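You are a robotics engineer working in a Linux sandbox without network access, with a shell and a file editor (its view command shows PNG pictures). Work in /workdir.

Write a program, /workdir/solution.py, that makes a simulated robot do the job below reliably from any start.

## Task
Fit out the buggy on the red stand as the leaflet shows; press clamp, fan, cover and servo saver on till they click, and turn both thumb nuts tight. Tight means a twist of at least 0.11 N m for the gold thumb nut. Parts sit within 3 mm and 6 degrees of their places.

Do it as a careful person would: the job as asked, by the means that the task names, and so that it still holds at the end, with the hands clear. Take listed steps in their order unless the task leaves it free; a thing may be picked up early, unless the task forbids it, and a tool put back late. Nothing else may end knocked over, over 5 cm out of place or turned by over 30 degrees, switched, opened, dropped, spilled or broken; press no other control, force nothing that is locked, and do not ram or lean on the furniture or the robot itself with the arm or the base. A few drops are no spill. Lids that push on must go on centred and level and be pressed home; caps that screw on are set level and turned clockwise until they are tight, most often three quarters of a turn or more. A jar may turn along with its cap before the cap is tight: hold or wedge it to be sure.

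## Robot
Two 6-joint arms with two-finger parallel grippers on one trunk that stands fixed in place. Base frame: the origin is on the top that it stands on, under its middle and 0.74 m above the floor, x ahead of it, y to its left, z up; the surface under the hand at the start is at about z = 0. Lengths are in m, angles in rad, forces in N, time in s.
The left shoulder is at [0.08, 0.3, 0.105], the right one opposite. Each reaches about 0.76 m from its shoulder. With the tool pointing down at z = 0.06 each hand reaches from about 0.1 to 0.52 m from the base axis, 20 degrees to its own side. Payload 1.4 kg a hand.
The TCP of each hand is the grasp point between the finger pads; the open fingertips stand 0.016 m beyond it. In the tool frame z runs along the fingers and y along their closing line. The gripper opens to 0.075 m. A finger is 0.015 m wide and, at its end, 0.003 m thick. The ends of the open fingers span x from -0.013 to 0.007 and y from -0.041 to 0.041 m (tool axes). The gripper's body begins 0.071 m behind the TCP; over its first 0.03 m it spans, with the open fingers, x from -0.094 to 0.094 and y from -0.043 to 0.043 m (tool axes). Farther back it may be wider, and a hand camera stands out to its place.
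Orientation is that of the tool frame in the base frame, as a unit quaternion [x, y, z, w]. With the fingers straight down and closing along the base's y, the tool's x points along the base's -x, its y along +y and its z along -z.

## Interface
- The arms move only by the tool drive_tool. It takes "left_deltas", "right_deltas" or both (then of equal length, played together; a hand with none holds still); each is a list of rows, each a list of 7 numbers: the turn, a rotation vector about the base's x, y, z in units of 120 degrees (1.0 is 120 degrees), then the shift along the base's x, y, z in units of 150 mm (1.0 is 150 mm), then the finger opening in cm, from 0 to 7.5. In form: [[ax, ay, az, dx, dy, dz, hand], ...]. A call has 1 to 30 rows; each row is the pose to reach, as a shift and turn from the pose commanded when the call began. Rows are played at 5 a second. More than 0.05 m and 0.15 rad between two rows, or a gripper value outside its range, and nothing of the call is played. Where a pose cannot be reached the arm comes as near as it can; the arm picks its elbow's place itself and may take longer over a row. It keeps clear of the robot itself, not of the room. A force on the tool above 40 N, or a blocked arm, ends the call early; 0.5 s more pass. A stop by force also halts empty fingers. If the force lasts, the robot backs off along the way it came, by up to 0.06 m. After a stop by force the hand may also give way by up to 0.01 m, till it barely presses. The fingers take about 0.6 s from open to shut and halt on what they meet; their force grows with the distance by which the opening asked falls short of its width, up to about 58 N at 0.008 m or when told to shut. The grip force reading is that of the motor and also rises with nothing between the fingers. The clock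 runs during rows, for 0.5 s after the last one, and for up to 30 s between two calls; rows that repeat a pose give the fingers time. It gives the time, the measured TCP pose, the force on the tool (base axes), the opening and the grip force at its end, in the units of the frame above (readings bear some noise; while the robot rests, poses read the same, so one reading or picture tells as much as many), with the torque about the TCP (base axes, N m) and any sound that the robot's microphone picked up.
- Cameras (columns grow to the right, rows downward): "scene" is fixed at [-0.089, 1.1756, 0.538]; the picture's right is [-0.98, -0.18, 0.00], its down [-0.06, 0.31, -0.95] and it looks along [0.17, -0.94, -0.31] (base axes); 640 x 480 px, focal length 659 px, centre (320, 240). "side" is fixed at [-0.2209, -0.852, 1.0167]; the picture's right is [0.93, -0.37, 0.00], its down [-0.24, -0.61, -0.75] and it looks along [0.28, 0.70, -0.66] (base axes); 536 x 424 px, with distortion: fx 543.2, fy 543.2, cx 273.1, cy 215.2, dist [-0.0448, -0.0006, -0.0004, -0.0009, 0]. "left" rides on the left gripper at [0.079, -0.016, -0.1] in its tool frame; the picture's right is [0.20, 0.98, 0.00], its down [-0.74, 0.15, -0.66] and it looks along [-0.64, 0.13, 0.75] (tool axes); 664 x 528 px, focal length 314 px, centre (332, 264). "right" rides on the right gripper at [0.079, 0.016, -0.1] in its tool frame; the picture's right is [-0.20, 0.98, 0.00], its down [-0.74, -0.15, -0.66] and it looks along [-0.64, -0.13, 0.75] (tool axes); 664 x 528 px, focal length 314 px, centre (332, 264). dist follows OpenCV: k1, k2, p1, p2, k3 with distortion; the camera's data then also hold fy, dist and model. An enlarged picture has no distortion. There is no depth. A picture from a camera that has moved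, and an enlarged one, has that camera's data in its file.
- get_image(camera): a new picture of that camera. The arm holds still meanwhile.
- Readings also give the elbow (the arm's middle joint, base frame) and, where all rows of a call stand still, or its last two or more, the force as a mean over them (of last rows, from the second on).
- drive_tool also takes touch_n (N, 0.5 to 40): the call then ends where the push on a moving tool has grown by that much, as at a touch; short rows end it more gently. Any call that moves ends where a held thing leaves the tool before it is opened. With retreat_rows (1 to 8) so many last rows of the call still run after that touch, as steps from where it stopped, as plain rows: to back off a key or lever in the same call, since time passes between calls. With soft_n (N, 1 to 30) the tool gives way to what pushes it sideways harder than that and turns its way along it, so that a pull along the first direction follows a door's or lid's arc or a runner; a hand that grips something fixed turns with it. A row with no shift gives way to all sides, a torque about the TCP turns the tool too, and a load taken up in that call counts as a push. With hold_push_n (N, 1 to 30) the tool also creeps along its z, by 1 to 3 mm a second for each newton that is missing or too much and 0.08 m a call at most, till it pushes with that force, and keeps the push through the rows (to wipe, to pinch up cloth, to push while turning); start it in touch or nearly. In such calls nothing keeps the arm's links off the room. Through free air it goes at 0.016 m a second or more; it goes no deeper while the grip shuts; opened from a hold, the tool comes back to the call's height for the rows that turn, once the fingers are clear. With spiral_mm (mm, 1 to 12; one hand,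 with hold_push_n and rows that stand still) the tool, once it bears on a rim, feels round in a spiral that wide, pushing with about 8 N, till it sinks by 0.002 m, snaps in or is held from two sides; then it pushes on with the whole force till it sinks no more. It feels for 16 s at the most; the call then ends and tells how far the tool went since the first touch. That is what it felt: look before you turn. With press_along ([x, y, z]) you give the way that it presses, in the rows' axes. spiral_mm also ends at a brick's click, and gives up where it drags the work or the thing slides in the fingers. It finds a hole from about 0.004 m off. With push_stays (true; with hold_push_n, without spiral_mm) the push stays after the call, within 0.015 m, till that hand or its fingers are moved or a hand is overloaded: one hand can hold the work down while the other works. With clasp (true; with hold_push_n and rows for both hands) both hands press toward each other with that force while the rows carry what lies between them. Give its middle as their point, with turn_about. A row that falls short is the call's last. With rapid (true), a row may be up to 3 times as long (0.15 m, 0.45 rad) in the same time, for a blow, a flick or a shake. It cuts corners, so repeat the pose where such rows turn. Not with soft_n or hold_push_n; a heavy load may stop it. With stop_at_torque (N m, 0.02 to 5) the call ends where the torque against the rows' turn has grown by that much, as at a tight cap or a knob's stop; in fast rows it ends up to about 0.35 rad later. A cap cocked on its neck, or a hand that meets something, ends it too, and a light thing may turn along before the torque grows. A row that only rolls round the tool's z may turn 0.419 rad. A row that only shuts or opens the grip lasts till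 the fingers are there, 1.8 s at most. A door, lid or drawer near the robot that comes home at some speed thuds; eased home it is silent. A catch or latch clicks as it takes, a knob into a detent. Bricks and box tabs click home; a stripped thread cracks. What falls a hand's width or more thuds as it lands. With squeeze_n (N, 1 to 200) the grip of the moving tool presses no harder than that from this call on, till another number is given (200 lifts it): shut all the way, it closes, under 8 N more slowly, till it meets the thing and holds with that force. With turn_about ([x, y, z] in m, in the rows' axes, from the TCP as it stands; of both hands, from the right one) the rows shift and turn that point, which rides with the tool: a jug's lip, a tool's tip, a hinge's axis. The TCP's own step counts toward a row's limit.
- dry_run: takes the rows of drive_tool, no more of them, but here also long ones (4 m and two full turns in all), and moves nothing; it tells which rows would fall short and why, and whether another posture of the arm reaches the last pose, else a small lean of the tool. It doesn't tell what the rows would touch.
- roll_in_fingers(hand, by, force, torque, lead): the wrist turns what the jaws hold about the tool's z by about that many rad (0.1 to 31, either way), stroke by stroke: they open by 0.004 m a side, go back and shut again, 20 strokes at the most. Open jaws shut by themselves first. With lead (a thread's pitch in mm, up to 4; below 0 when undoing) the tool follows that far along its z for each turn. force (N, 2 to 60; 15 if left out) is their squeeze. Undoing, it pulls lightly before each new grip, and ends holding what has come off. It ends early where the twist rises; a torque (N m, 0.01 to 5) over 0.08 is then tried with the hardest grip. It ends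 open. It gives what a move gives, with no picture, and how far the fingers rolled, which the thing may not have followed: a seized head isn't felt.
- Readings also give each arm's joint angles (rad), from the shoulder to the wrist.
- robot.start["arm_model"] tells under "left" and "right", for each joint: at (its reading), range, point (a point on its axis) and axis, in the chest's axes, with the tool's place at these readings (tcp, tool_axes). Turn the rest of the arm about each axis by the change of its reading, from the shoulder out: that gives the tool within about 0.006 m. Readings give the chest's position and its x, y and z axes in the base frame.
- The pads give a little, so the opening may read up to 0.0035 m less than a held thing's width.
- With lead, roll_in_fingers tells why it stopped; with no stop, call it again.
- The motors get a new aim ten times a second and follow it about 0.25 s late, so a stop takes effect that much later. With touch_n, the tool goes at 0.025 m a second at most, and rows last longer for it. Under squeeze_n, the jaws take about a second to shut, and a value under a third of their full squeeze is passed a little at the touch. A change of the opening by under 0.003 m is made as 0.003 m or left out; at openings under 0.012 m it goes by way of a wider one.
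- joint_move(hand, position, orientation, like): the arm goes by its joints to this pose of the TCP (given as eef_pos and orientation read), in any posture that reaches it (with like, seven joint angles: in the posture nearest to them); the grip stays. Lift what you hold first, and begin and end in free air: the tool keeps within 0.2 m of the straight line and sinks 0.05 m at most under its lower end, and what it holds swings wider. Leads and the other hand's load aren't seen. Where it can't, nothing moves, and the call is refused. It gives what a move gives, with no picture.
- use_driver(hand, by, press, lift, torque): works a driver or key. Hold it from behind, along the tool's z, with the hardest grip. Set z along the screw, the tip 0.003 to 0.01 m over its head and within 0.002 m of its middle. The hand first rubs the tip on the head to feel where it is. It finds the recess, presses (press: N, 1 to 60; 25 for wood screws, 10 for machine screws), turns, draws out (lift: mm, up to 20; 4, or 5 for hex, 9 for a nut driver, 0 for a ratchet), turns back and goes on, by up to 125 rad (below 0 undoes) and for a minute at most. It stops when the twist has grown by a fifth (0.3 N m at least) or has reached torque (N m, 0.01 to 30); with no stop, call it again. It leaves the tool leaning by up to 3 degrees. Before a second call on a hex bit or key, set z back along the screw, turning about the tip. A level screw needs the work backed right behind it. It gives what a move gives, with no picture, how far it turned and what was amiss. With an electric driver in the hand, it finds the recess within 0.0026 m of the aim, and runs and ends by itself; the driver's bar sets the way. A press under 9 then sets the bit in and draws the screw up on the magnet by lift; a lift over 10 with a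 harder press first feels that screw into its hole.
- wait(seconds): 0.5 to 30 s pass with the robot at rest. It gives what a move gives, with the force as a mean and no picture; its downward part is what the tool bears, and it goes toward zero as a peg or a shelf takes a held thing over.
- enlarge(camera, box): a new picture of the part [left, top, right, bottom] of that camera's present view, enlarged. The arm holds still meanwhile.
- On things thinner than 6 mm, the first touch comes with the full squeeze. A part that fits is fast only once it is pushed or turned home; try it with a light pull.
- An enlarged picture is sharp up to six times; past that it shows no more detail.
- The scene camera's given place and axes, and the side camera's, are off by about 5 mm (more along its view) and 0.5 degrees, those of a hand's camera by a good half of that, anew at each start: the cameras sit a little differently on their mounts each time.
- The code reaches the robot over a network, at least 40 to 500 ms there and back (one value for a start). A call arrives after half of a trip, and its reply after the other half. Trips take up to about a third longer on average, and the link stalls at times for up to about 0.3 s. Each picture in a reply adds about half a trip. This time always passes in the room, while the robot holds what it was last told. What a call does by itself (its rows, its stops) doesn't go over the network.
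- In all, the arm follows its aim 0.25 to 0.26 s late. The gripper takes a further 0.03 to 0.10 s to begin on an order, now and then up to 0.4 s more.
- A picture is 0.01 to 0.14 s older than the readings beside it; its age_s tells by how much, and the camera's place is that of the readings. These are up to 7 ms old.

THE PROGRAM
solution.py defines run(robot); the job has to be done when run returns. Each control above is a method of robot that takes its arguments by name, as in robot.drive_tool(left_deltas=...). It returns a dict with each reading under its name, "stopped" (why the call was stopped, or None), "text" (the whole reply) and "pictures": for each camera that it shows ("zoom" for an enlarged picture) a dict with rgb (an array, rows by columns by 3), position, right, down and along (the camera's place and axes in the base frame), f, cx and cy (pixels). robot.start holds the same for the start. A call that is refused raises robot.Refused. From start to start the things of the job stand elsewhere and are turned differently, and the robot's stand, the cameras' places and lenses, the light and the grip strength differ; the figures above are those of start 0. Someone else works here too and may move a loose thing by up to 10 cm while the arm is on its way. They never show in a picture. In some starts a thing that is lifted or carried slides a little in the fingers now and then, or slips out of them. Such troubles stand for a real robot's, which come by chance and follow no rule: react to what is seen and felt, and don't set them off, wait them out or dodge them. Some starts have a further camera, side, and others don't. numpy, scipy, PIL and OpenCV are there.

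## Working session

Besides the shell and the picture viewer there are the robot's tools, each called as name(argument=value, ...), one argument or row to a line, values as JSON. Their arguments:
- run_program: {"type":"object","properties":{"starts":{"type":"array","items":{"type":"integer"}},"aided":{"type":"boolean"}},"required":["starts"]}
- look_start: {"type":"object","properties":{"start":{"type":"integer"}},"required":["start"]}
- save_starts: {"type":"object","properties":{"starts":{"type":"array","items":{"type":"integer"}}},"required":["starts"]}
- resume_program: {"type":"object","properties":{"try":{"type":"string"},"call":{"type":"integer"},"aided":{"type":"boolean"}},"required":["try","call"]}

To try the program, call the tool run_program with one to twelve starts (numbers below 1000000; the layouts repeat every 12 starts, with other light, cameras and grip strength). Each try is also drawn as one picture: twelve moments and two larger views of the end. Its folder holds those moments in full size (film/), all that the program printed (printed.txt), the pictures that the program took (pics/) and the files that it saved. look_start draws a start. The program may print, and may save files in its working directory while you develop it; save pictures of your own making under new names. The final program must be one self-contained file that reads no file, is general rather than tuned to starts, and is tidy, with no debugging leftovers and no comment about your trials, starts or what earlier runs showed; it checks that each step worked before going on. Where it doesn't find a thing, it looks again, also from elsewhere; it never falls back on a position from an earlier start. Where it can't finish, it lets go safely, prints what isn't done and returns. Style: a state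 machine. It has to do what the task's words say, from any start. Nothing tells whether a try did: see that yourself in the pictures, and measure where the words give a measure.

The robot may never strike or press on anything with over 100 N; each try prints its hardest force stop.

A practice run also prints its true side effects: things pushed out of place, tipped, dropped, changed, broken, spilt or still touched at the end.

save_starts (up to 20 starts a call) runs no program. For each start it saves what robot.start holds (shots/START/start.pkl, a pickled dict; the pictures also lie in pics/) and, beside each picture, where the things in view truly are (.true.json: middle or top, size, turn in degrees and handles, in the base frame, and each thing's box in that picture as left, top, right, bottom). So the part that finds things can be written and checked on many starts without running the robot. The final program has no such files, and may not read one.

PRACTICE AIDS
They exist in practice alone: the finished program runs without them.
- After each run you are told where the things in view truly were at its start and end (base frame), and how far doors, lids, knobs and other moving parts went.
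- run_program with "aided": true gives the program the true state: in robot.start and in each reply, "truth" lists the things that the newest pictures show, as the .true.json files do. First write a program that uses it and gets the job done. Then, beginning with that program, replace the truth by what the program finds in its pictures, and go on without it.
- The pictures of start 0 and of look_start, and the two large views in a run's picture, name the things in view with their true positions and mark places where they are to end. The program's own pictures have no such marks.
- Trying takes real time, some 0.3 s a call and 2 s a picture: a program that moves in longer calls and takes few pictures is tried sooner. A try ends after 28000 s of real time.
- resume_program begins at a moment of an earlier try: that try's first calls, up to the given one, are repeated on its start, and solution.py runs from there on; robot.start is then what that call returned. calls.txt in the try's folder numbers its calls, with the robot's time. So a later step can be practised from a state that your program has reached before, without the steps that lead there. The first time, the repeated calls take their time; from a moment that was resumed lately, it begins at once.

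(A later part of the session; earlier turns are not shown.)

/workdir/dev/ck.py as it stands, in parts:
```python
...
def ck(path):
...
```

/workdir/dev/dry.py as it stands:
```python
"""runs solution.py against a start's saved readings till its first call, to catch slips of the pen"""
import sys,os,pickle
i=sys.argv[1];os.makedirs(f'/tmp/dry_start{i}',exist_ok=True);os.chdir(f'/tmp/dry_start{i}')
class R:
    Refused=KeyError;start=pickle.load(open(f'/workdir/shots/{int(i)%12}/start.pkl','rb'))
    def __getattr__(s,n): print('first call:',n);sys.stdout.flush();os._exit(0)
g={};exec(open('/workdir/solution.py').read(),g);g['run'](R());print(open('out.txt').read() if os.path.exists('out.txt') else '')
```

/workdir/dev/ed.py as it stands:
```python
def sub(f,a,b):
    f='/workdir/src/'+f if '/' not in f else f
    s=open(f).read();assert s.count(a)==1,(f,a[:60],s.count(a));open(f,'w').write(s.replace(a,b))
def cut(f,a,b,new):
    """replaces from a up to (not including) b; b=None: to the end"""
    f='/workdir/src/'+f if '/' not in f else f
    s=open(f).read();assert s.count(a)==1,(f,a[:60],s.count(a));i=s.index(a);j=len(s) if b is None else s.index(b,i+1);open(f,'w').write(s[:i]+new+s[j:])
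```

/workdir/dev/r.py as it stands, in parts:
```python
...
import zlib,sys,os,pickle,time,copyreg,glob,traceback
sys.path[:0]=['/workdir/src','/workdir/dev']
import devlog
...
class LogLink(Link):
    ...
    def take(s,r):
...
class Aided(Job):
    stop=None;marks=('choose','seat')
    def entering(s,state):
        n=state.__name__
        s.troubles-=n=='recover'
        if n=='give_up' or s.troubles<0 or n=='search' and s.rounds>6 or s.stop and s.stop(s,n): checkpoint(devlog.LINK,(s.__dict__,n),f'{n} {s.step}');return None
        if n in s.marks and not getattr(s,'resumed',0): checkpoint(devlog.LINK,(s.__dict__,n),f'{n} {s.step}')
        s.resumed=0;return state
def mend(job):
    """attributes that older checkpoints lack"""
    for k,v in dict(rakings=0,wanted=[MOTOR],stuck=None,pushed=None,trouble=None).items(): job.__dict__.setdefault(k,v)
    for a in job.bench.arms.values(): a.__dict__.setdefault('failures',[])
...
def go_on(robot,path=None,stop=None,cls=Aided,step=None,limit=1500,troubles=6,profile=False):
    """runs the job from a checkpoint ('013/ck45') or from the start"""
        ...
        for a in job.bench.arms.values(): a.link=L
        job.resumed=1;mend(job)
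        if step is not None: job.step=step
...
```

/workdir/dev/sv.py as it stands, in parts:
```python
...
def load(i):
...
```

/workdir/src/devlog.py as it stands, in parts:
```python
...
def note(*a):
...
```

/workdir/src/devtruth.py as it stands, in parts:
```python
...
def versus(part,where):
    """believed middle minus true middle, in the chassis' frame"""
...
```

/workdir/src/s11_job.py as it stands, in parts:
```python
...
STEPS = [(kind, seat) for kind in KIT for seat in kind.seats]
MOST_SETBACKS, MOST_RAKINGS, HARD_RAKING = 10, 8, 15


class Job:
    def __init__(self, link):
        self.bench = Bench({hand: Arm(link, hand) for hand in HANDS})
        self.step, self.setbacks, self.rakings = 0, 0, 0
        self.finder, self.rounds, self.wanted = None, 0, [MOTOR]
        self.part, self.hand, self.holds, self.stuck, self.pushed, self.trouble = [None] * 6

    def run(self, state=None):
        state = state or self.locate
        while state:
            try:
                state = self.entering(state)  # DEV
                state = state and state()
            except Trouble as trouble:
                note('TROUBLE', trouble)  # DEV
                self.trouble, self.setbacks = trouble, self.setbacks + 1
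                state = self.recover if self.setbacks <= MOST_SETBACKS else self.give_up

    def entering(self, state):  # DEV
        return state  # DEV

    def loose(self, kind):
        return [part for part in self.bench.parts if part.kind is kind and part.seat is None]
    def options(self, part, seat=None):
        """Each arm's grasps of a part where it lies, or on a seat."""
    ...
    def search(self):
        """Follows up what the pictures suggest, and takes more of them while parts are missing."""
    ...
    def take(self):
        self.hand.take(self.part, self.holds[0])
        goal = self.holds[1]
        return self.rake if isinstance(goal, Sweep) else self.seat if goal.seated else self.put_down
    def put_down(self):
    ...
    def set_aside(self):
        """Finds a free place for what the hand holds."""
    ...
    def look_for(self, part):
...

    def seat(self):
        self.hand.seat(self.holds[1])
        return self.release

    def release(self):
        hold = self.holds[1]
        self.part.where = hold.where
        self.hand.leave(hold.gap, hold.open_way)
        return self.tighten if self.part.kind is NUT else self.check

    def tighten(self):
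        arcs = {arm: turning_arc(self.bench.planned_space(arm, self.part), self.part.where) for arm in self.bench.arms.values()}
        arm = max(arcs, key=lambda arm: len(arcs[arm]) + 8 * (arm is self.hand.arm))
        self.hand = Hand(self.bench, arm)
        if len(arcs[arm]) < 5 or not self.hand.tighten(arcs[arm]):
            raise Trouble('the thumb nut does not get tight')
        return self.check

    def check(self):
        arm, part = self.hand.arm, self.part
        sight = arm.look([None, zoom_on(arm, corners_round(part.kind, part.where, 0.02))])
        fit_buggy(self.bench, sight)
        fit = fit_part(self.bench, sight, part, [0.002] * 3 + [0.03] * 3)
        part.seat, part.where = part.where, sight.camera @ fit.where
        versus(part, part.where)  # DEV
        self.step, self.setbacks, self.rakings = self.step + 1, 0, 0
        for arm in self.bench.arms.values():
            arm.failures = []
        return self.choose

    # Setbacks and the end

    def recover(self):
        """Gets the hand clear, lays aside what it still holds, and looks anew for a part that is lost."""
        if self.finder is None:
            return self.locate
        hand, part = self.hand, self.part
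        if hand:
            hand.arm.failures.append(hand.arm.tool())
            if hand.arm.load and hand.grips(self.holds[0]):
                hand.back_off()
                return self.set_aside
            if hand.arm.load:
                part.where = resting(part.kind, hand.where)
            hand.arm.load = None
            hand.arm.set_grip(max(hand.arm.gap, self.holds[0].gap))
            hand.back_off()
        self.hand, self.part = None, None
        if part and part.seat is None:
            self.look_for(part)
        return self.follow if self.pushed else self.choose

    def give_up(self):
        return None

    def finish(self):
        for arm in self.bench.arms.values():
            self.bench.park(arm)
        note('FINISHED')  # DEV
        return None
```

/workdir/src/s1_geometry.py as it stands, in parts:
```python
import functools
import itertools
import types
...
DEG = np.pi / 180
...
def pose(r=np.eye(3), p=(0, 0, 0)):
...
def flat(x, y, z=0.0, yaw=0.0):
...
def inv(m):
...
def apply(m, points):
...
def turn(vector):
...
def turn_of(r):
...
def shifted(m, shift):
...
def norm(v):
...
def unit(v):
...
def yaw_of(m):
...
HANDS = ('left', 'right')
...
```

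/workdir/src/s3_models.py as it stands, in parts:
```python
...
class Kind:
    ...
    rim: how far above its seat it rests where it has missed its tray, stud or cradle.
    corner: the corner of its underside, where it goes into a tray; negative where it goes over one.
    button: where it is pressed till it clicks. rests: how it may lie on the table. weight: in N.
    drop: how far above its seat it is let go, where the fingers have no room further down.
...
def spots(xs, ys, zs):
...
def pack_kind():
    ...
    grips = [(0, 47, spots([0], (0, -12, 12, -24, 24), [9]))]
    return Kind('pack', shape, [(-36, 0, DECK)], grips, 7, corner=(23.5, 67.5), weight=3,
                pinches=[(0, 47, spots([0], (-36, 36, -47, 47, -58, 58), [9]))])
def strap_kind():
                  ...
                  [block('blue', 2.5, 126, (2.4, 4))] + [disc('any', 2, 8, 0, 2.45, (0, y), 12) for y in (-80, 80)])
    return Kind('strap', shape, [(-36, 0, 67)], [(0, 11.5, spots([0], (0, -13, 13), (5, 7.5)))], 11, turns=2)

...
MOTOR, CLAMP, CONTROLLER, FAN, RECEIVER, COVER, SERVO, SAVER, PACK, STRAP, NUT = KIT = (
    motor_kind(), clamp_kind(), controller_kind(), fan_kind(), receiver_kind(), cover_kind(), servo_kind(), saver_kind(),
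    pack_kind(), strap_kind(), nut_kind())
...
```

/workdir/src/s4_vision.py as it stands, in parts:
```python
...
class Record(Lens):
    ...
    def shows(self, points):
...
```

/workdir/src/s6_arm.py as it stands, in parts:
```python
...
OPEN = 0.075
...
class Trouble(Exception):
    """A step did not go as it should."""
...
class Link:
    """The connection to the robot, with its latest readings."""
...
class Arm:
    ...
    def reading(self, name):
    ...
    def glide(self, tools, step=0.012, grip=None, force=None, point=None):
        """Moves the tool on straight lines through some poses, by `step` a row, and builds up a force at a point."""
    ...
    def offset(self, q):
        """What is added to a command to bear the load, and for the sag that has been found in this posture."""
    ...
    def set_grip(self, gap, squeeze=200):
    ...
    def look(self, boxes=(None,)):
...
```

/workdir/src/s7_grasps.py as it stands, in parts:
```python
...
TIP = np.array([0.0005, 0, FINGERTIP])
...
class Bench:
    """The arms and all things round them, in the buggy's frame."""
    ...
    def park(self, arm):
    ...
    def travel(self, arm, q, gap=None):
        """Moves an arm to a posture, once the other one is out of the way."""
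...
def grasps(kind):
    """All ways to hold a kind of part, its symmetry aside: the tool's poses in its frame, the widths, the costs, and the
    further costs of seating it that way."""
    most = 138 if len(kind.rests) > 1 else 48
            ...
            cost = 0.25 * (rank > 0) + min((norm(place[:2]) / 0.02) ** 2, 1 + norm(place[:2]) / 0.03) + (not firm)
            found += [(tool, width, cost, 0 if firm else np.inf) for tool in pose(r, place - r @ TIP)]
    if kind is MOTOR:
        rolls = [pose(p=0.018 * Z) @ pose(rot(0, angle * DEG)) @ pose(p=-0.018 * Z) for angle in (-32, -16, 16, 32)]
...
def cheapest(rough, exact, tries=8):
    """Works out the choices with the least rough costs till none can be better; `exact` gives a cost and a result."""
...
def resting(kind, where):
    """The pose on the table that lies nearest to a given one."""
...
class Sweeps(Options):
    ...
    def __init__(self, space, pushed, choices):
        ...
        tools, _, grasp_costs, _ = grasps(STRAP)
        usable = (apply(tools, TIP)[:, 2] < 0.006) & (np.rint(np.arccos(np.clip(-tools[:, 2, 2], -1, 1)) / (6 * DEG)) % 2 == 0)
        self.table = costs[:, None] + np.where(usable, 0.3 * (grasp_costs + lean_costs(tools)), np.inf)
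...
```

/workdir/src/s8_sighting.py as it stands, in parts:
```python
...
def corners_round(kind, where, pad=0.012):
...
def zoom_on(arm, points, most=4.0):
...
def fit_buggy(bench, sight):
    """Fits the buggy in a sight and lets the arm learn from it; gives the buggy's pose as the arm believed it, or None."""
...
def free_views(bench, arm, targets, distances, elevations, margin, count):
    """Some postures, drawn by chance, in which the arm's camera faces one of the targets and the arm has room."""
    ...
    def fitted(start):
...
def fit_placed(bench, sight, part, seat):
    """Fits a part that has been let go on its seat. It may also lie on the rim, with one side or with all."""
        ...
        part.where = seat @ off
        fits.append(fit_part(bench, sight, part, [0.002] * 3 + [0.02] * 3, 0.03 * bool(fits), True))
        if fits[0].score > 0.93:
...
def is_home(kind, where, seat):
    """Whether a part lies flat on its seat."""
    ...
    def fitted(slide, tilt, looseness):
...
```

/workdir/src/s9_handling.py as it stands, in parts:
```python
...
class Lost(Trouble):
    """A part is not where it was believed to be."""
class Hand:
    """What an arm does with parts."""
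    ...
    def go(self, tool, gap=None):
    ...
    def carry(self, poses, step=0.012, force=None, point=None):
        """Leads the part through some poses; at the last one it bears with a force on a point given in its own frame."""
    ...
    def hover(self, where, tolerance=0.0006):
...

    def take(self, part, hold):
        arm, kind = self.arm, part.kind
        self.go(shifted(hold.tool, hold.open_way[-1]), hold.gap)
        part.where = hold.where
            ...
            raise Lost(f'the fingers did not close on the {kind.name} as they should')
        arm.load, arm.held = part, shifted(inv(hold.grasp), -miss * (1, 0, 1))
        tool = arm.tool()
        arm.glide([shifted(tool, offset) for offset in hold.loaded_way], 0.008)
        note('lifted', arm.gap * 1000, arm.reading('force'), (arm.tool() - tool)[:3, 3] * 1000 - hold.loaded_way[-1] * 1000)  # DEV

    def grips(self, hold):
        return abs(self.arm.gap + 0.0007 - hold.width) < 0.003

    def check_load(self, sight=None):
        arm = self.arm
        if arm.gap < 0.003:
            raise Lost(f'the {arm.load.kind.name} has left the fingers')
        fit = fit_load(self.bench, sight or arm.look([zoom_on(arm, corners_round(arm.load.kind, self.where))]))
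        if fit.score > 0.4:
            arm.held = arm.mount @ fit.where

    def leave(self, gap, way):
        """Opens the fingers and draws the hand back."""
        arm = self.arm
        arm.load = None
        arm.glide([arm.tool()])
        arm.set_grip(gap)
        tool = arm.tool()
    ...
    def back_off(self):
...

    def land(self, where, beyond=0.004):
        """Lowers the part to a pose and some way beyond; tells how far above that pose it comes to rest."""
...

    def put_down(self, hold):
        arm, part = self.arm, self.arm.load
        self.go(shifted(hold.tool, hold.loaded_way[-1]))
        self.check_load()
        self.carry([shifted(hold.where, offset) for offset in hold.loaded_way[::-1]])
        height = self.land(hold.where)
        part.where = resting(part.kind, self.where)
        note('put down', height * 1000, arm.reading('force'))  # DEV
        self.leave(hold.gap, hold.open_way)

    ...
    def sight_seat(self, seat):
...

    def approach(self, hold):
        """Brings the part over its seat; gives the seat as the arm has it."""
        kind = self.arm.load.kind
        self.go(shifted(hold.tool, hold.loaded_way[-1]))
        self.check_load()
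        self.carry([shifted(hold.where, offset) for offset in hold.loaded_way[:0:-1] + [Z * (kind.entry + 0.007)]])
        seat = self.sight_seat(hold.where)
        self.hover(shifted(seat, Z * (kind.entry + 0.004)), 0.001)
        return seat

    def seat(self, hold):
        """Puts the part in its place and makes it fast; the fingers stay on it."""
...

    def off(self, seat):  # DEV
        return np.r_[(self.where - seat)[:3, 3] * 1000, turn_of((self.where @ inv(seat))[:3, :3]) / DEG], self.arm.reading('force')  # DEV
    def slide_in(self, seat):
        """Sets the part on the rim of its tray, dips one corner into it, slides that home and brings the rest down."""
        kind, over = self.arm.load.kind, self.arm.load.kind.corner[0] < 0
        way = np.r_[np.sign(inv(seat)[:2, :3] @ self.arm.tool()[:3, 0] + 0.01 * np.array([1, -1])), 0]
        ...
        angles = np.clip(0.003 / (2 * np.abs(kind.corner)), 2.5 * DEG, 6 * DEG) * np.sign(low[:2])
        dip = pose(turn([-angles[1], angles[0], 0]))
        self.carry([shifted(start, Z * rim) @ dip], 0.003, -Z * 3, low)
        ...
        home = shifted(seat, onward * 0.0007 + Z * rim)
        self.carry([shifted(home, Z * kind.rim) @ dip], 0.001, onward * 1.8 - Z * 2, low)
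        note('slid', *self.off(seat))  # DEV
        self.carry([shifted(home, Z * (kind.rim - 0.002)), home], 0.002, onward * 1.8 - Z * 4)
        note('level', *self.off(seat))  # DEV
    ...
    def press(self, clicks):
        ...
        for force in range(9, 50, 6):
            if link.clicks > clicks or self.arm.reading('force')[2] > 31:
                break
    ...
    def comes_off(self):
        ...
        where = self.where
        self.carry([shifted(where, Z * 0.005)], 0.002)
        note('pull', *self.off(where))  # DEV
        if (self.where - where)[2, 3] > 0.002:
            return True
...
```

```bash
cd /workdir/dev && cat > /tmp/e1.py <<'EOF'
import sys;sys.path.insert(0,'/workdir/dev')
from ed import *
H='s9_handling.py'
# ---- taking
sub(H,'''    def take(self, part, hold):
        arm, kind = self.arm, part.kind
''','''    def grab(self, part, hold):
        """Has a last look at a part, and closes the fingers on it."""
        arm, kind = self.arm, part.kind
''')
sub(H,'''        arm.load, arm.held = part, shifted(inv(hold.grasp), -miss * (1, 0, 1))
        tool = arm.tool()
        arm.glide([shifted(tool, offset) for offset in hold.loaded_way], 0.008)
        note('lifted', arm.gap * 1000, arm.reading('force'), (arm.tool() - tool)[:3, 3] * 1000 - hold.loaded_way[-1] * 1000)  # DEV
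''','''        arm.load, arm.held = part, shifted(inv(hold.grasp), -miss * (1, 0, 1))

    def lift(self, hold):
        tool = self.arm.tool()
        self.arm.glide([shifted(tool, offset) for offset in hold.loaded_way], 0.008)
        note('lifted', self.arm.gap * 1000, self.arm.reading('force'), (self.arm.tool() - tool)[:3, 3] * 1000 - hold.loaded_way[-1] * 1000)  # DEV
''')
sub(H,'''    def check_load(self, sight=None):
        arm = self.arm
''','''    def check_load(self, sight=None):
        """Finds how the part sits in the fingers; tells whether it could be made out."""
        arm = self.arm
''')
sub(H,'''            arm.held = arm.mount @ fit.where

''','''            arm.held = arm.mount @ fit.where
        return fit.score > 0.5

    def has_slid(self, hold):
        slip = self.arm.held @ hold.grasp
        return norm(apply(slip, TIP) - TIP) > 0.007 or norm(turn_of(slip[:3, :3])) > 10 * DEG

''')
sub(H,'''        height = self.land(hold.where)
        part.where = resting(part.kind, self.where)
        note('put down', height * 1000, arm.reading('force'))  # DEV
''','''        self.land(hold.where)
        part.where = resting(part.kind, self.where)
        note('put down', *self.off(hold.where))  # DEV
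''')
sub(H,'''    def put_down(self, hold):
        arm, part = self.arm, self.arm.load
''','''    def put_down(self, hold):
        part = self.arm.load
''')
# ---- seating
cut(H,'    def approach(self, hold):','    def off(self, seat):','''    def approach(self, hold, wary):
        """Brings the part over its seat; gives the seat as the arm has it. If wary, a part that has slid is not seated."""
        kind = self.arm.load.kind
        self.go(shifted(hold.tool, hold.loaded_way[-1]))
        if (not self.check_load() or self.has_slid(hold)) and wary:
            raise Trouble(f'the {kind.name} does not sit well in the fingers')
        self.carry([shifted(hold.where, offset) for offset in hold.loaded_way[:0:-1] + [Z * (kind.entry + 0.007)]])
        seat = self.sight_seat(hold.where)
        self.hover(shifted(seat, Z * (kind.entry + 0.004)), 0.001)
        return seat

    def seat(self, hold, wary):
        """Puts the part in its place and presses it on if it has to click; the fingers stay on it."""
        kind = self.arm.load.kind
        way_in = {MOTOR: self.lay_in, CLAMP: self.clip_on, SAVER: self.slip_on, STRAP: self.slip_on, NUT: self.slip_on}
        seat = self.approach(hold, wary)
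        for _ in range(3):
            clicks = self.arm.link.clicks
            with contextlib.suppress(Stopped):
                if way_in.get(kind, self.slide_in)(seat) and (kind.button is None or self.press(clicks)):
                    return
            if self.arm.link.clicks > clicks and kind.button is not None or not self.comes_off():
                return
            self.carry([shifted(self.where, Z * 0.003), shifted(seat, Z * (kind.entry + 0.007))], 0.004)
            seat = self.sight_seat(hold.where)
        raise Trouble(f'the {kind.name} does not go into its place')

    def lay_in(self, seat):
        """Lowers the motor behind its front plate, and then along that plate past the stop at its rear."""
        ahead = seat[:3, 0]
        self.hover(shifted(seat, Z * (MOTOR.entry + 0.003) - ahead * 0.0025), 0.001)
        self.carry([shifted(seat, Z * 0.014 - ahead * 0.0025)], 0.002)
        note('behind', *self.off(seat))  # DEV
        for height in (0.014, 0.006):
            self.carry([shifted(seat, Z * height + ahead * 0.0015)], 0.0012, ahead * 1.3)
            note('along', *self.off(seat))  # DEV
        self.carry([shifted(seat, Z * (MOTOR.drop - 0.001))], 0.0012)
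        note('laid', *self.off(seat))  # DEV
        return (self.where - seat)[2, 3] < MOTOR.drop + 0.003

    def clip_on(self, seat):
        height = self.land(shifted(seat, Z * CLAMP.rim), 0.006)
        note('laid', *self.off(seat))  # DEV
        return height < 0.006

    def slip_on(self, seat):
        """Taps the part on its studs, each time where its holes are the most likely to meet them, till it sinks.

        The first tap is meant to miss. It tells how high the studs are, and so how far the camera was out along its view.
        """
        kind, tool = self.arm.load.kind, self.arm.tool()
        guesses = np.random.default_rng(0).normal(size=(400, 3)) * (0.0013, 0.0013, 0.004 * (kind is STRAP))
        chances, bias = np.ones(len(guesses)), np.zeros(3)

        def nearness(a, b):
            return np.exp(-(norm((a - b) * (1, 1, 0.08 * (kind is STRAP))) / 0.0011) ** 2)

        view = (tool @ self.arm.mount - seat)[:3, 3]
        rise = self.tap(seat, np.r_[unit(inv(seat)[:2, :3] @ tool[:3, 1]) * 0.0038, 0])[1]
        seat = shifted(seat, np.clip(rise, -0.0035, 0.0035) * np.r_[0.6 * view[:2] / view[2], 1])
        for _ in range(14):
            aim = guesses[(nearness(guesses[:, None], guesses) @ chances).argmax()] - bias
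            tried, rise = self.tap(seat, aim)
            if rise > -0.0011:
                seat = shifted(seat, Z * 0.5 * rise)
            elif self.sink(seat, max(kind.rim - 0.005, 0)) < 0.7 * kind.rim:
                return kind is not STRAP or self.sink(seat, 0) < 0.003
            chances *= 1 - 0.75 * nearness(guesses, tried)
            bias += 0.35 * (tried - aim - bias)
        return False

    def tap(self, seat, aim):
        """Sets the part on its studs at an (x, y, yaw); gives the one at which it rests, and how far above their tops."""
        rim = self.arm.load.kind.rim
        top = seat @ flat(*aim[:2], rim, aim[2])
        above = shifted(top, Z * 0.003)
        self.carry([shifted(self.where, Z * max(0, (above - self.where)[2, 3])), above, top], 0.0015)
        note('tap', aim * 1000)  # DEV
        height = self.sink(seat, rim - 0.001)
        here = inv(seat) @ self.where
        return np.r_[here[:2, 3], yaw_of(here)], height - rim

    def sink(self, seat, height):
        """Pushes the part straight down toward a height over its seat; gives the height that it gets to."""
        here = inv(seat) @ self.where
        self.carry([seat @ flat(*here[:2, 3], height, yaw_of(here))] * 2, 0.002, -Z * 3.5)
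        note('   sink', height * 1000, *self.off(seat))  # DEV
        return (self.where - seat)[2, 3]

''')
cut(H,'        kind, over = self.arm.load.kind','        dip = pose(turn(','''        kind = self.arm.load.kind
        way = np.r_[np.sign(inv(seat)[:2, :3] @ self.arm.tool()[:3, 0] + 0.01 * np.array([1, -1])) * (kind.corner != 0), 0]
        low = np.r_[kind.corner, 0] * way
        onward, push = seat[:3, :3] @ way, 1.8 + 0.4 * kind.weight
        start = shifted(seat, Z * kind.rim - onward * (0.0024 + 0.0002 * kind.weight))
        rim = self.land(start)
        note('rim', *self.off(seat))  # DEV
        angles = 0.0015 / np.clip(np.abs(kind.corner), 0.0143, 0.0344) * np.sign(low[:2])
''')
sub(H,'onward * 1.8 - Z * 2, low)','onward * push - Z * 2, low)')
sub(H,'onward * 1.8 - Z * 4)','onward * push - Z * 4)')
sub(H,"self.arm.reading('force')[2] > 31","self.arm.reading('force')[2] > 28")
sub(H,'''        self.carry([shifted(where, Z * 0.005)], 0.002)
        note('pull', *self.off(where))  # DEV
        if (self.where - where)[2, 3] > 0.002:''','''        self.carry([shifted(where, Z * 0.007)], 0.002)
        note('pull', *self.off(where))  # DEV
        if (self.where - where)[2, 3] > 0.0025:''')
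sub('s3_models.py','corner=(23.5, 67.5)','corner=(0, 67.5)')
sub('s3_models.py','''    corner: the corner of its underside, where it goes into a tray; negative where it goes over one.
''','''    corner: the corner of its underside, where it goes into a tray; negative where it goes over one, 0 where it is round.
''')
sub('s3_models.py','spots([0], (0, -13, 13), (5, 7.5))','spots([0], (0, -13, 13), [6])')
sub('s1_geometry.py','import functools\n','import contextlib\nimport copy\nimport functools\n')
G='s7_grasps.py'
sub(G,'''            found += [(tool, width, cost, 0 if firm else np.inf) for tool in pose(r, place - r @ TIP)]
''','''            tools = pose(r, place - r @ TIP + Z * 0.0055 * np.abs(np.sin(tilts))[:, None] * (kind is STRAP))
            found += [(tool, width, cost, 2.5 * (kind is SAVER and tool[1, 0] < 0) if firm else np.inf) for tool in tools]
''')
sub(G,'''    further costs of seating it that way."""''','''    further costs of seating it that way. The saver's arm is best seen where it points to the camera's side."""''')
sub(G,'''usable = (apply(tools, TIP)[:, 2] < 0.006) & (np.rint(np.arccos(np.clip(-tools[:, 2, 2], -1, 1)) / (6 * DEG)) % 2 == 0)''','''usable = np.rint(np.arccos(np.clip(-tools[:, 2, 2], -1, 1)) / (6 * DEG)) % 2 == 0''')
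sub('s8_sighting.py',"[0.002] * 3 + [0.02] * 3, 0.03 * bool(fits), True)","[0.002] * 3 + [0.02, 0.02, 0.06], 0.03 * bool(fits), True)")
J='s11_job.py'
cut(J,'MOST_SETBACKS, MOST_RAKINGS','    def loose(self, kind):','''MOST_SETBACKS, MOST_RAKINGS, HARD_RAKING = 10, 8, 15
MISHAPS = (Trouble, ArithmeticError, LookupError, ValueError)


class Job:
    def __init__(self, link):
        self.link, self.bench = link, Bench({hand: Arm(link, hand) for hand in HANDS})
        self.step, self.setbacks, self.rakings, self.clicks = 0, 0, 0, 0
        self.finder, self.rounds, self.wanted, self.placed = None, 0, [MOTOR], False
        self.part, self.hand, self.holds, self.stuck, self.pushed, self.trouble = [None] * 6

    def run(self, state):
        while state:
            state = self.attempt(state)

    def attempt(self, state):
        try:
            return state()
        except MISHAPS as trouble:
            note('TROUBLE', trouble if isinstance(trouble, Trouble) else __import__('traceback').format_exc())  # DEV
            self.trouble, self.setbacks = trouble, self.setbacks + 1
            return self.recover if self.setbacks <= MOST_SETBACKS else self.give_up

''')
sub(J,'''        self.hand.take(self.part, self.holds[0])
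''','''        self.hand.grab(self.part, self.holds[0])
        self.hand.lift(self.holds[0])
''')
cut(J,'    def seat(self):','    def tighten(self):','''    def seat(self):
        self.clicks = self.link.clicks
        self.hand.seat(self.holds[1], self.setbacks < 3)
        return self.release

    def release(self):
        hold = self.holds[1]
        self.part.where, self.placed = hold.where, True
        self.hand.leave(hold.gap, hold.open_way)
        return self.tighten if self.part.kind is NUT else self.check

    def retake(self):
        """Takes hold again of a part that has not gone home."""
        hold = copy.copy(self.holds[1])
        hold.where, hold.tool = self.part.where, self.part.where @ hold.grasp
        self.holds = hold, self.holds[1]
        self.hand.grab(self.part, hold)
        if self.hand.comes_off():
            self.placed = False
            self.hand.lift(hold)
            return self.seat
        if self.part.kind.button is not None:
            self.hand.press(self.clicks)
        return self.release

''')
cut(J,'    def check(self):','    # Setbacks and the end','''    def check(self):
        """Looks whether the part lies on its seat; where it does not seem to, looks once more from elsewhere."""
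        bench, arm, part, seat = self.bench, self.hand.arm, self.part, self.holds[1].where
        clicked = part.kind.button is not None and self.link.clicks > self.clicks
        for again in (False, True):
            for q in free_views(bench, arm, [part.middle], [0.16, 0.2], [50, 65], 0.03, 1) if again else ():
                bench.travel(arm, q, OPEN)
            sight = arm.look([None, zoom_on(arm, corners_round(part.kind, seat, 0.02))])
            fit_buggy(bench, sight)
            fit = fit_placed(bench, sight, part, seat)
            versus(part, part.where)  # DEV
            home = is_home(part.kind, part.where, seat)
            if clicked or home and fit.score > (0.5 if again else 0.7):
                part.where = part.where if home else seat
                return self.advance
        if fit.score < 0.4:
            raise Lost(f'the {part.kind.name} is not on its seat')
        raise Trouble(f'the {part.kind.name} has not gone home')

    def advance(self):
        self.part.seat, self.hand, self.part, self.placed = self.holds[1].where, None, None, False
        self.step, self.setbacks, self.rakings = self.step + 1, 0, 0
        for arm in self.bench.arms.values():
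            arm.failures = []
        return self.choose

''')
cut(J,'    def recover(self):',None,'''    def recover(self):
        """Gets the hand clear, lays aside what it still holds, and looks anew for a part that is lost."""
        if self.finder is None:
            return self.locate
        hand, part = self.hand, self.part
        if hand:
            hand.arm.failures.append(hand.arm.tool())
            if hand.arm.load and hand.grips(self.holds[0]) and not self.placed:
                hand.back_off()
                return self.set_aside
            if hand.arm.load and not self.placed:
                part.where = resting(part.kind, hand.where)
            hand.let_go(self.holds[0].gap)
        if self.placed and not isinstance(self.trouble, Lost):
            return self.tighten if part.kind is NUT else self.retake
        self.hand, self.part, self.placed = None, None, False
        if part:
            self.look_for(part)
        return self.follow if self.pushed else self.choose

    def give_up(self):
        """Tells what is not done, and lays down what is still in the hand."""
        print(f'Giving up, as {self.trouble}. Not fitted:', ', '.join(kind.name for kind, _ in STEPS[self.step:]))
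        if self.hand:
            with contextlib.suppress(*MISHAPS):
                if self.hand.arm.load and not self.placed:
                    self.hand.back_off()
                    self.set_aside()
                    self.hand.put_down(self.holds[1])
            with contextlib.suppress(*MISHAPS):
                self.hand.let_go(self.holds[0].gap)
        return self.finish

    def finish(self):
        for arm in self.bench.arms.values():
            with contextlib.suppress(*MISHAPS):
                self.bench.park(arm)
        print(f'{self.step} of {len(STEPS)} parts are fitted.')
        note('FINISHED')  # DEV
        return None


def run(robot):
    job = Job(Link(robot))
    job.run(job.locate)
''')
sub(H,'''    def land(self, where, beyond=0.004):''','''    def let_go(self, gap):
        self.arm.load = None
        self.arm.set_grip(max(self.arm.gap, gap))
        self.back_off()

    def land(self, where, beyond=0.004):''')
R='/workdir/dev/r.py'
sub(R,'''    def entering(s,state):
        n=state.__name__
''','''    def attempt(s,state):
        n=state.__name__
''')
sub(R,"s.resumed=0;return state","s.resumed=0;return super().attempt(state)")
sub(R,"dict(rakings=0,","dict(link=devlog.LINK,placed=False,clicks=0,rakings=0,")
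sub(R,"        job.resumed=1;mend(job)","        job.resumed=1;mend(job);job.link=L")
EOF
python /tmp/e1.py && cat ck.py && cat > /workdir/dev/build.py <<'EOF'
"""python dev/build.py [OUT]: src/s*.py without the DEV lines -> one file"""
import glob,re,sys,ast
HEAD=open('/workdir/src/head.txt').read()
out=[]
for f in sorted(glob.glob('/workdir/src/s[0-9]*.py'),key=lambda f:int(re.search(r'/s(\d+)_',f)[1])):
    out.append(''.join(l for l in open(f) if not l.rstrip().endswith('# DEV')).strip('\n'))
text=HEAD+re.sub(r'\n{4,}','\n\n\n','\n\n\n'.join(out))+'\n'
text=re.sub(r'\n\n\n(    def |    #)',r'\n\n\1',text)
tree=ast.parse(text)
open(sys.argv[1] if len(sys.argv)>1 else '/workdir/final.py','w').write(text)
# unused names
names=[n.id for n in ast.walk(tree) if isinstance(n,ast.Name) and isinstance(n.ctx,ast.Load)]+[n.attr for n in ast.walk(tree) if isinstance(n,ast.Attribute) and isinstance(n.ctx,ast.Load)]
used=set(names)
for n in ast.walk(tree):
    if isinstance(n,(ast.FunctionDef,ast.ClassDef)) and n.name not in used and not n.name.startswith('__') and n.name!='run': print('unused def',n.name)
    if isinstance(n,ast.Attribute) and isinstance(n.ctx,ast.Store) and n.attr not in used: print('unused attr',n.attr,n.lineno)
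    if isinstance(n,ast.FunctionDef):
        loads={m.id for m in ast.walk(n) if isinstance(m,ast.Name) and isinstance(m.ctx,ast.Load)}
        for v in {m.id for m in ast.walk(n) if isinstance(m,ast.Name) and isinstance(m.ctx,ast.Store)}|{a.arg for a in n.args.args}:
            if v not in loads and v not in('_','self'): print('unused local',n.name,v)
for n in tree.body:
    if isinstance(n,ast.Assign):
        for m in ast.walk(n):
            if isinstance(m,ast.Name) and isinstance(m.ctx,ast.Store) and m.id not in used: print('unused global',m.id)
    if isinstance(n,(ast.Import,ast.ImportFrom)):
        for a in n.names:
            if (a.asname or a.name) not in used: print('unused import',a.name)
import builtins
defined=set(dir(builtins))|{m.id for m in ast.walk(tree) if isinstance(m,ast.Name) and isinstance(m.ctx,ast.Store)}|{m.name for m in ast.walk(tree) if isinstance(m,(ast.FunctionDef,ast.ClassDef,ast.ExceptHandler))}|{m.arg for m in ast.walk(tree) if isinstance(m,ast.arg)}|{a.asname or a.name for m in ast.walk(tree) if isinstance(m,(ast.Import,ast.ImportFrom)) for a in m.names}
print('undefined',{n.id for n in ast.walk(tree) if isinstance(n,ast.Name)}-defined)
L=text.split('\n');print(len(L),'lines; longer than 130:',[i+1 for i,l in enumerate(L) if len(l)>130])
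EOF
cat > /workdir/src/head.txt <<'EOF'
"""Fits out the buggy as the leaflet shows.

The hand cameras find the buggy and, by it, how far each arm truly is from its readings. They then find the parts on the
table. Part by part the robot plans a grasp (by way of a free place or a push with the strap where need be), looks at
the part in its fingers and at the seat, feels the part into place, presses it on or screws it tight, and checks it.
The state machine is the class Job at the end of this file.
"""
EOF
cd /workdir && python dev/build.py
```

```text
"""offline loading of a checkpoint: ck('025/ck376') -> job-like object with a still link"""
from r import *
class Still:
    def __init__(s,state): s.state=state;s.clicks=0
def ck(path):
    f=glob.glob('/workdir/runs/'+path.replace('/','*/')+'.pkl')[0];D=pickle.load(open(f,'rb'));n=int(path.split('ck')[-1])
    log=pickle.load(open(os.path.dirname(f)+'/log.pkl','rb'));job=Aided.__new__(Aided)
    if isinstance(D,Bench): job.bench=D
    else: job.__dict__.update(D[0] if isinstance(D[0],dict) else D[0].__dict__)
    for a in job.bench.arms.values(): a.link=Still(log[n-1]['r'])
    mend(job);return job
unused attr located 1177
unused attr located 1962
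unused global CONTROLLER
unused global FAN
unused global RECEIVER
unused global COVER
unused global SERVO
unused global _
undefined set()
2912 lines; longer than 130: [311, 405, 701, 707, 745, 753, 838, 1896, 2499, 2551, 2684, 2741]
```

```bash
cd /workdir/dev && cat > k1.py <<'EOF'
"""mock arm: runs the seating code for slips of the pen"""
from ck import *
devlog.F=None
job=ck('037_start46/ck214');b=job.bench;devlog.F=sys.stdout
Q={h:a.q for h,a in b.arms.items()}
Arm.q=property(lambda s:Q[s.hand])
def rows(s,c,grip=None,**o):
    Q[s.hand]=np.array(c[-1])-s.push-s.offset(c[-1]);s.commanded=np.array(c[-1]);N[0]+=1
N=[0];Arm.rows=rows;Arm.relax=lambda s:None
Hand.check_load=lambda s,sight=None:True;Hand.sight_seat=lambda s,seat:seat
Bench.travel=lambda s,arm,q,gap=None:arm.rows([q])
for kind in (MOTOR,CLAMP,PACK,SAVER,STRAP,NUT,FAN):
    part=next(p for p in b.parts if p.kind is kind);devlog.F=None
    o=min(job.options(part,kind.seats[0]),key=lambda o:o.costs.min());c,h=cheapest(o.costs,o.hold)
    h.arm.load,h.arm.held=part,inv(h.grasp);hand=Hand(b,h.arm);N[0]=0
    print('==',kind.name,h.arm.hand,round(c,2));devlog.F=sys.stdout if kind in (MOTOR,PACK) else None
    try: hand.seat(h,True);print('ok',N)
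    except Trouble as t: print(t,N)
    h.arm.load=None
EOF
python k1.py 2>&1 | cut -c1-130; python o3.py 2>&1 | tail -32 | cut -c1-100
```

```text
== motor left 1.14
0 4s behind [-2.28 0.29 16.8 -0.17 -0.8 -0.48] [-0.2 -0.3 -1.7]
0 4s along [0.75 0.56 11.1 0.25 0.92 -0.04] [-0.2 -0.3 -1.7]
0 4s along [1.47 0.04 8.8 -0.12 -0.73 0.04] [-0.2 -0.3 -1.7]
0 4s laid [-0.82 0.36 -4.5 0.22 0.85 -0.09] [-0.2 -0.3 -1.7]
ok [14]
== clamp right 0.91
the clamp does not go into its place [51]
== pack left 0.0
0 5s rim [-2.64 -3.4 -2.37 0.4 0.8 -0.45] [-0.2 -0.3 -1.7]
0 5s dip [-0.54 -2.69 -0.53 -3.2 0.14 -0.07] [-0.2 -0.3 -1.7]
0 5s slid [2.18 2.19 -4.0 -2.26 -0.35 -0.02] [-0.2 -0.3 -1.7]
0 5s level [0.54 0.16 -14.2 0.44 -0.23 0.05] [-0.2 -0.3 -1.7]
0 5s down [-0.04 -0.83 -4.4 -0.78 0.12 -0.06] [-0.2 -0.3 -1.7]
0 5s pull [0.33 -0.1 12.1 -0.51 -0.27 0] [-0.2 -0.3 -1.7]
0 5s rim [-2.74 -4.1 4.8 -0.72 0.17 0.01] [-0.2 -0.3 -1.7]
0 5s dip [-0.61 -2.52 6.7 -3.1 0.15 -0.07] [-0.2 -0.3 -1.7]
0 5s slid [2.38 1.89 3.3 -2.33 -0.4 -0.03] [-0.2 -0.3 -1.7]
0 5s level [0.54 0.19 -7.0 0.47 -0.22 0.05] [-0.2 -0.3 -1.7]
0 5s down [-0.15 -0.59 2.79 -0.75 0.13 -0.06] [-0.2 -0.3 -1.7]
0 5s pull [0.2 0.13 12.1 -0.49 -0.25 0] [-0.2 -0.3 -1.7]
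0 5s rim [-2.8 -3.9 4.8 -0.69 0.18 0.01] [-0.2 -0.3 -1.7]
0 5s dip [-0.67 -2.37 6.7 -3.1 0.16 -0.07] [-0.2 -0.3 -1.7]
0 5s slid [2.62 1.55 3.2 -2.41 -0.45 -0.03] [-0.2 -0.3 -1.7]
0 5s level [0.49 0.34 -7.0 0.51 -0.21 0.05] [-0.2 -0.3 -1.7]
0 5s down [-0.2 -0.44 2.79 -0.72 0.14 -0.06] [-0.2 -0.3 -1.7]
0 5s pull [0.13 0.26 12.1 -0.46 -0.24 0] [-0.2 -0.3 -1.7]
the pack does not go into its place [39]
== servo saver left 0.0
the servo saver does not go into its place [51]
== strap left 0.0
the strap does not go into its place [104]
== thumb nut left 0.0
ok [11]
== fan left 0.0
the fan does not go into its place [63]
351 4s home? 3.8 2 [0.32 -0.08] -0.5
clamp 0.92 433 False
401 5s home? -0.42 0.53 [0.1 -0.33] -0.13
speed controller 0.96 699 True
443 6s home? -0.15 0.45 [0.37 -0.83] 0.37
fan 0.94 219 True
470 6s home? -1.14 0.18 [-0.07 -0.36] 0.06
receiver 0.97 610 True
502 10s home? 0.72 0.49 [-0.12 -0.57] 0.14
cover 0.88 458 True
623 11s home? -0.64 0.33 [-0.47 -0.61] 0
servo 0.97 318 True
678 12s home? -0.61 0 [-0.21 0.32] 1.01
servo saver 0.98 245 True
733 13s home? 1.59 1.6 [-3.2 -1.02] -0.22
pack 0.97 418 True
162 17s home? -1 1.57 [1.85 -0.85] 0.45
motor 0.86 391 True
234 18s home? 0.2 0.31 [-0.14 0.19] 0.46
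clamp 0.98 390 True
443 18s home? -0.64 0.36 [-0.33 -0.19] 0.07
speed controller 0.96 715 True
501 19s home? -0.67 0.06 [0.52 -0.35] 0.16
fan 0.95 171 True
532 19s home? -0.75 0.19 [0.23 0.25] 0.17
receiver 0.96 564 True
585 23s home? 0.29 0.53 [0.15 -0.62] 0.28
cover 0.86 442 True
634 24s home? -0.35 0.35 [-0.51 -0.47] 0.13
servo 0.97 318 True
819 25s home? 0.25 0 [0.07 -0.87] -5.5
servo saver 0.99 248 True
```

```bash
cd /workdir && cat > solution.py <<'EOF'
import sys;sys.path.insert(0,'/workdir/dev')
from r import *
def run(robot): go_on(robot,limit=2700,troubles=8)
EOF
python dev/dry.py 48
```

```text
first call: drive_tool
```

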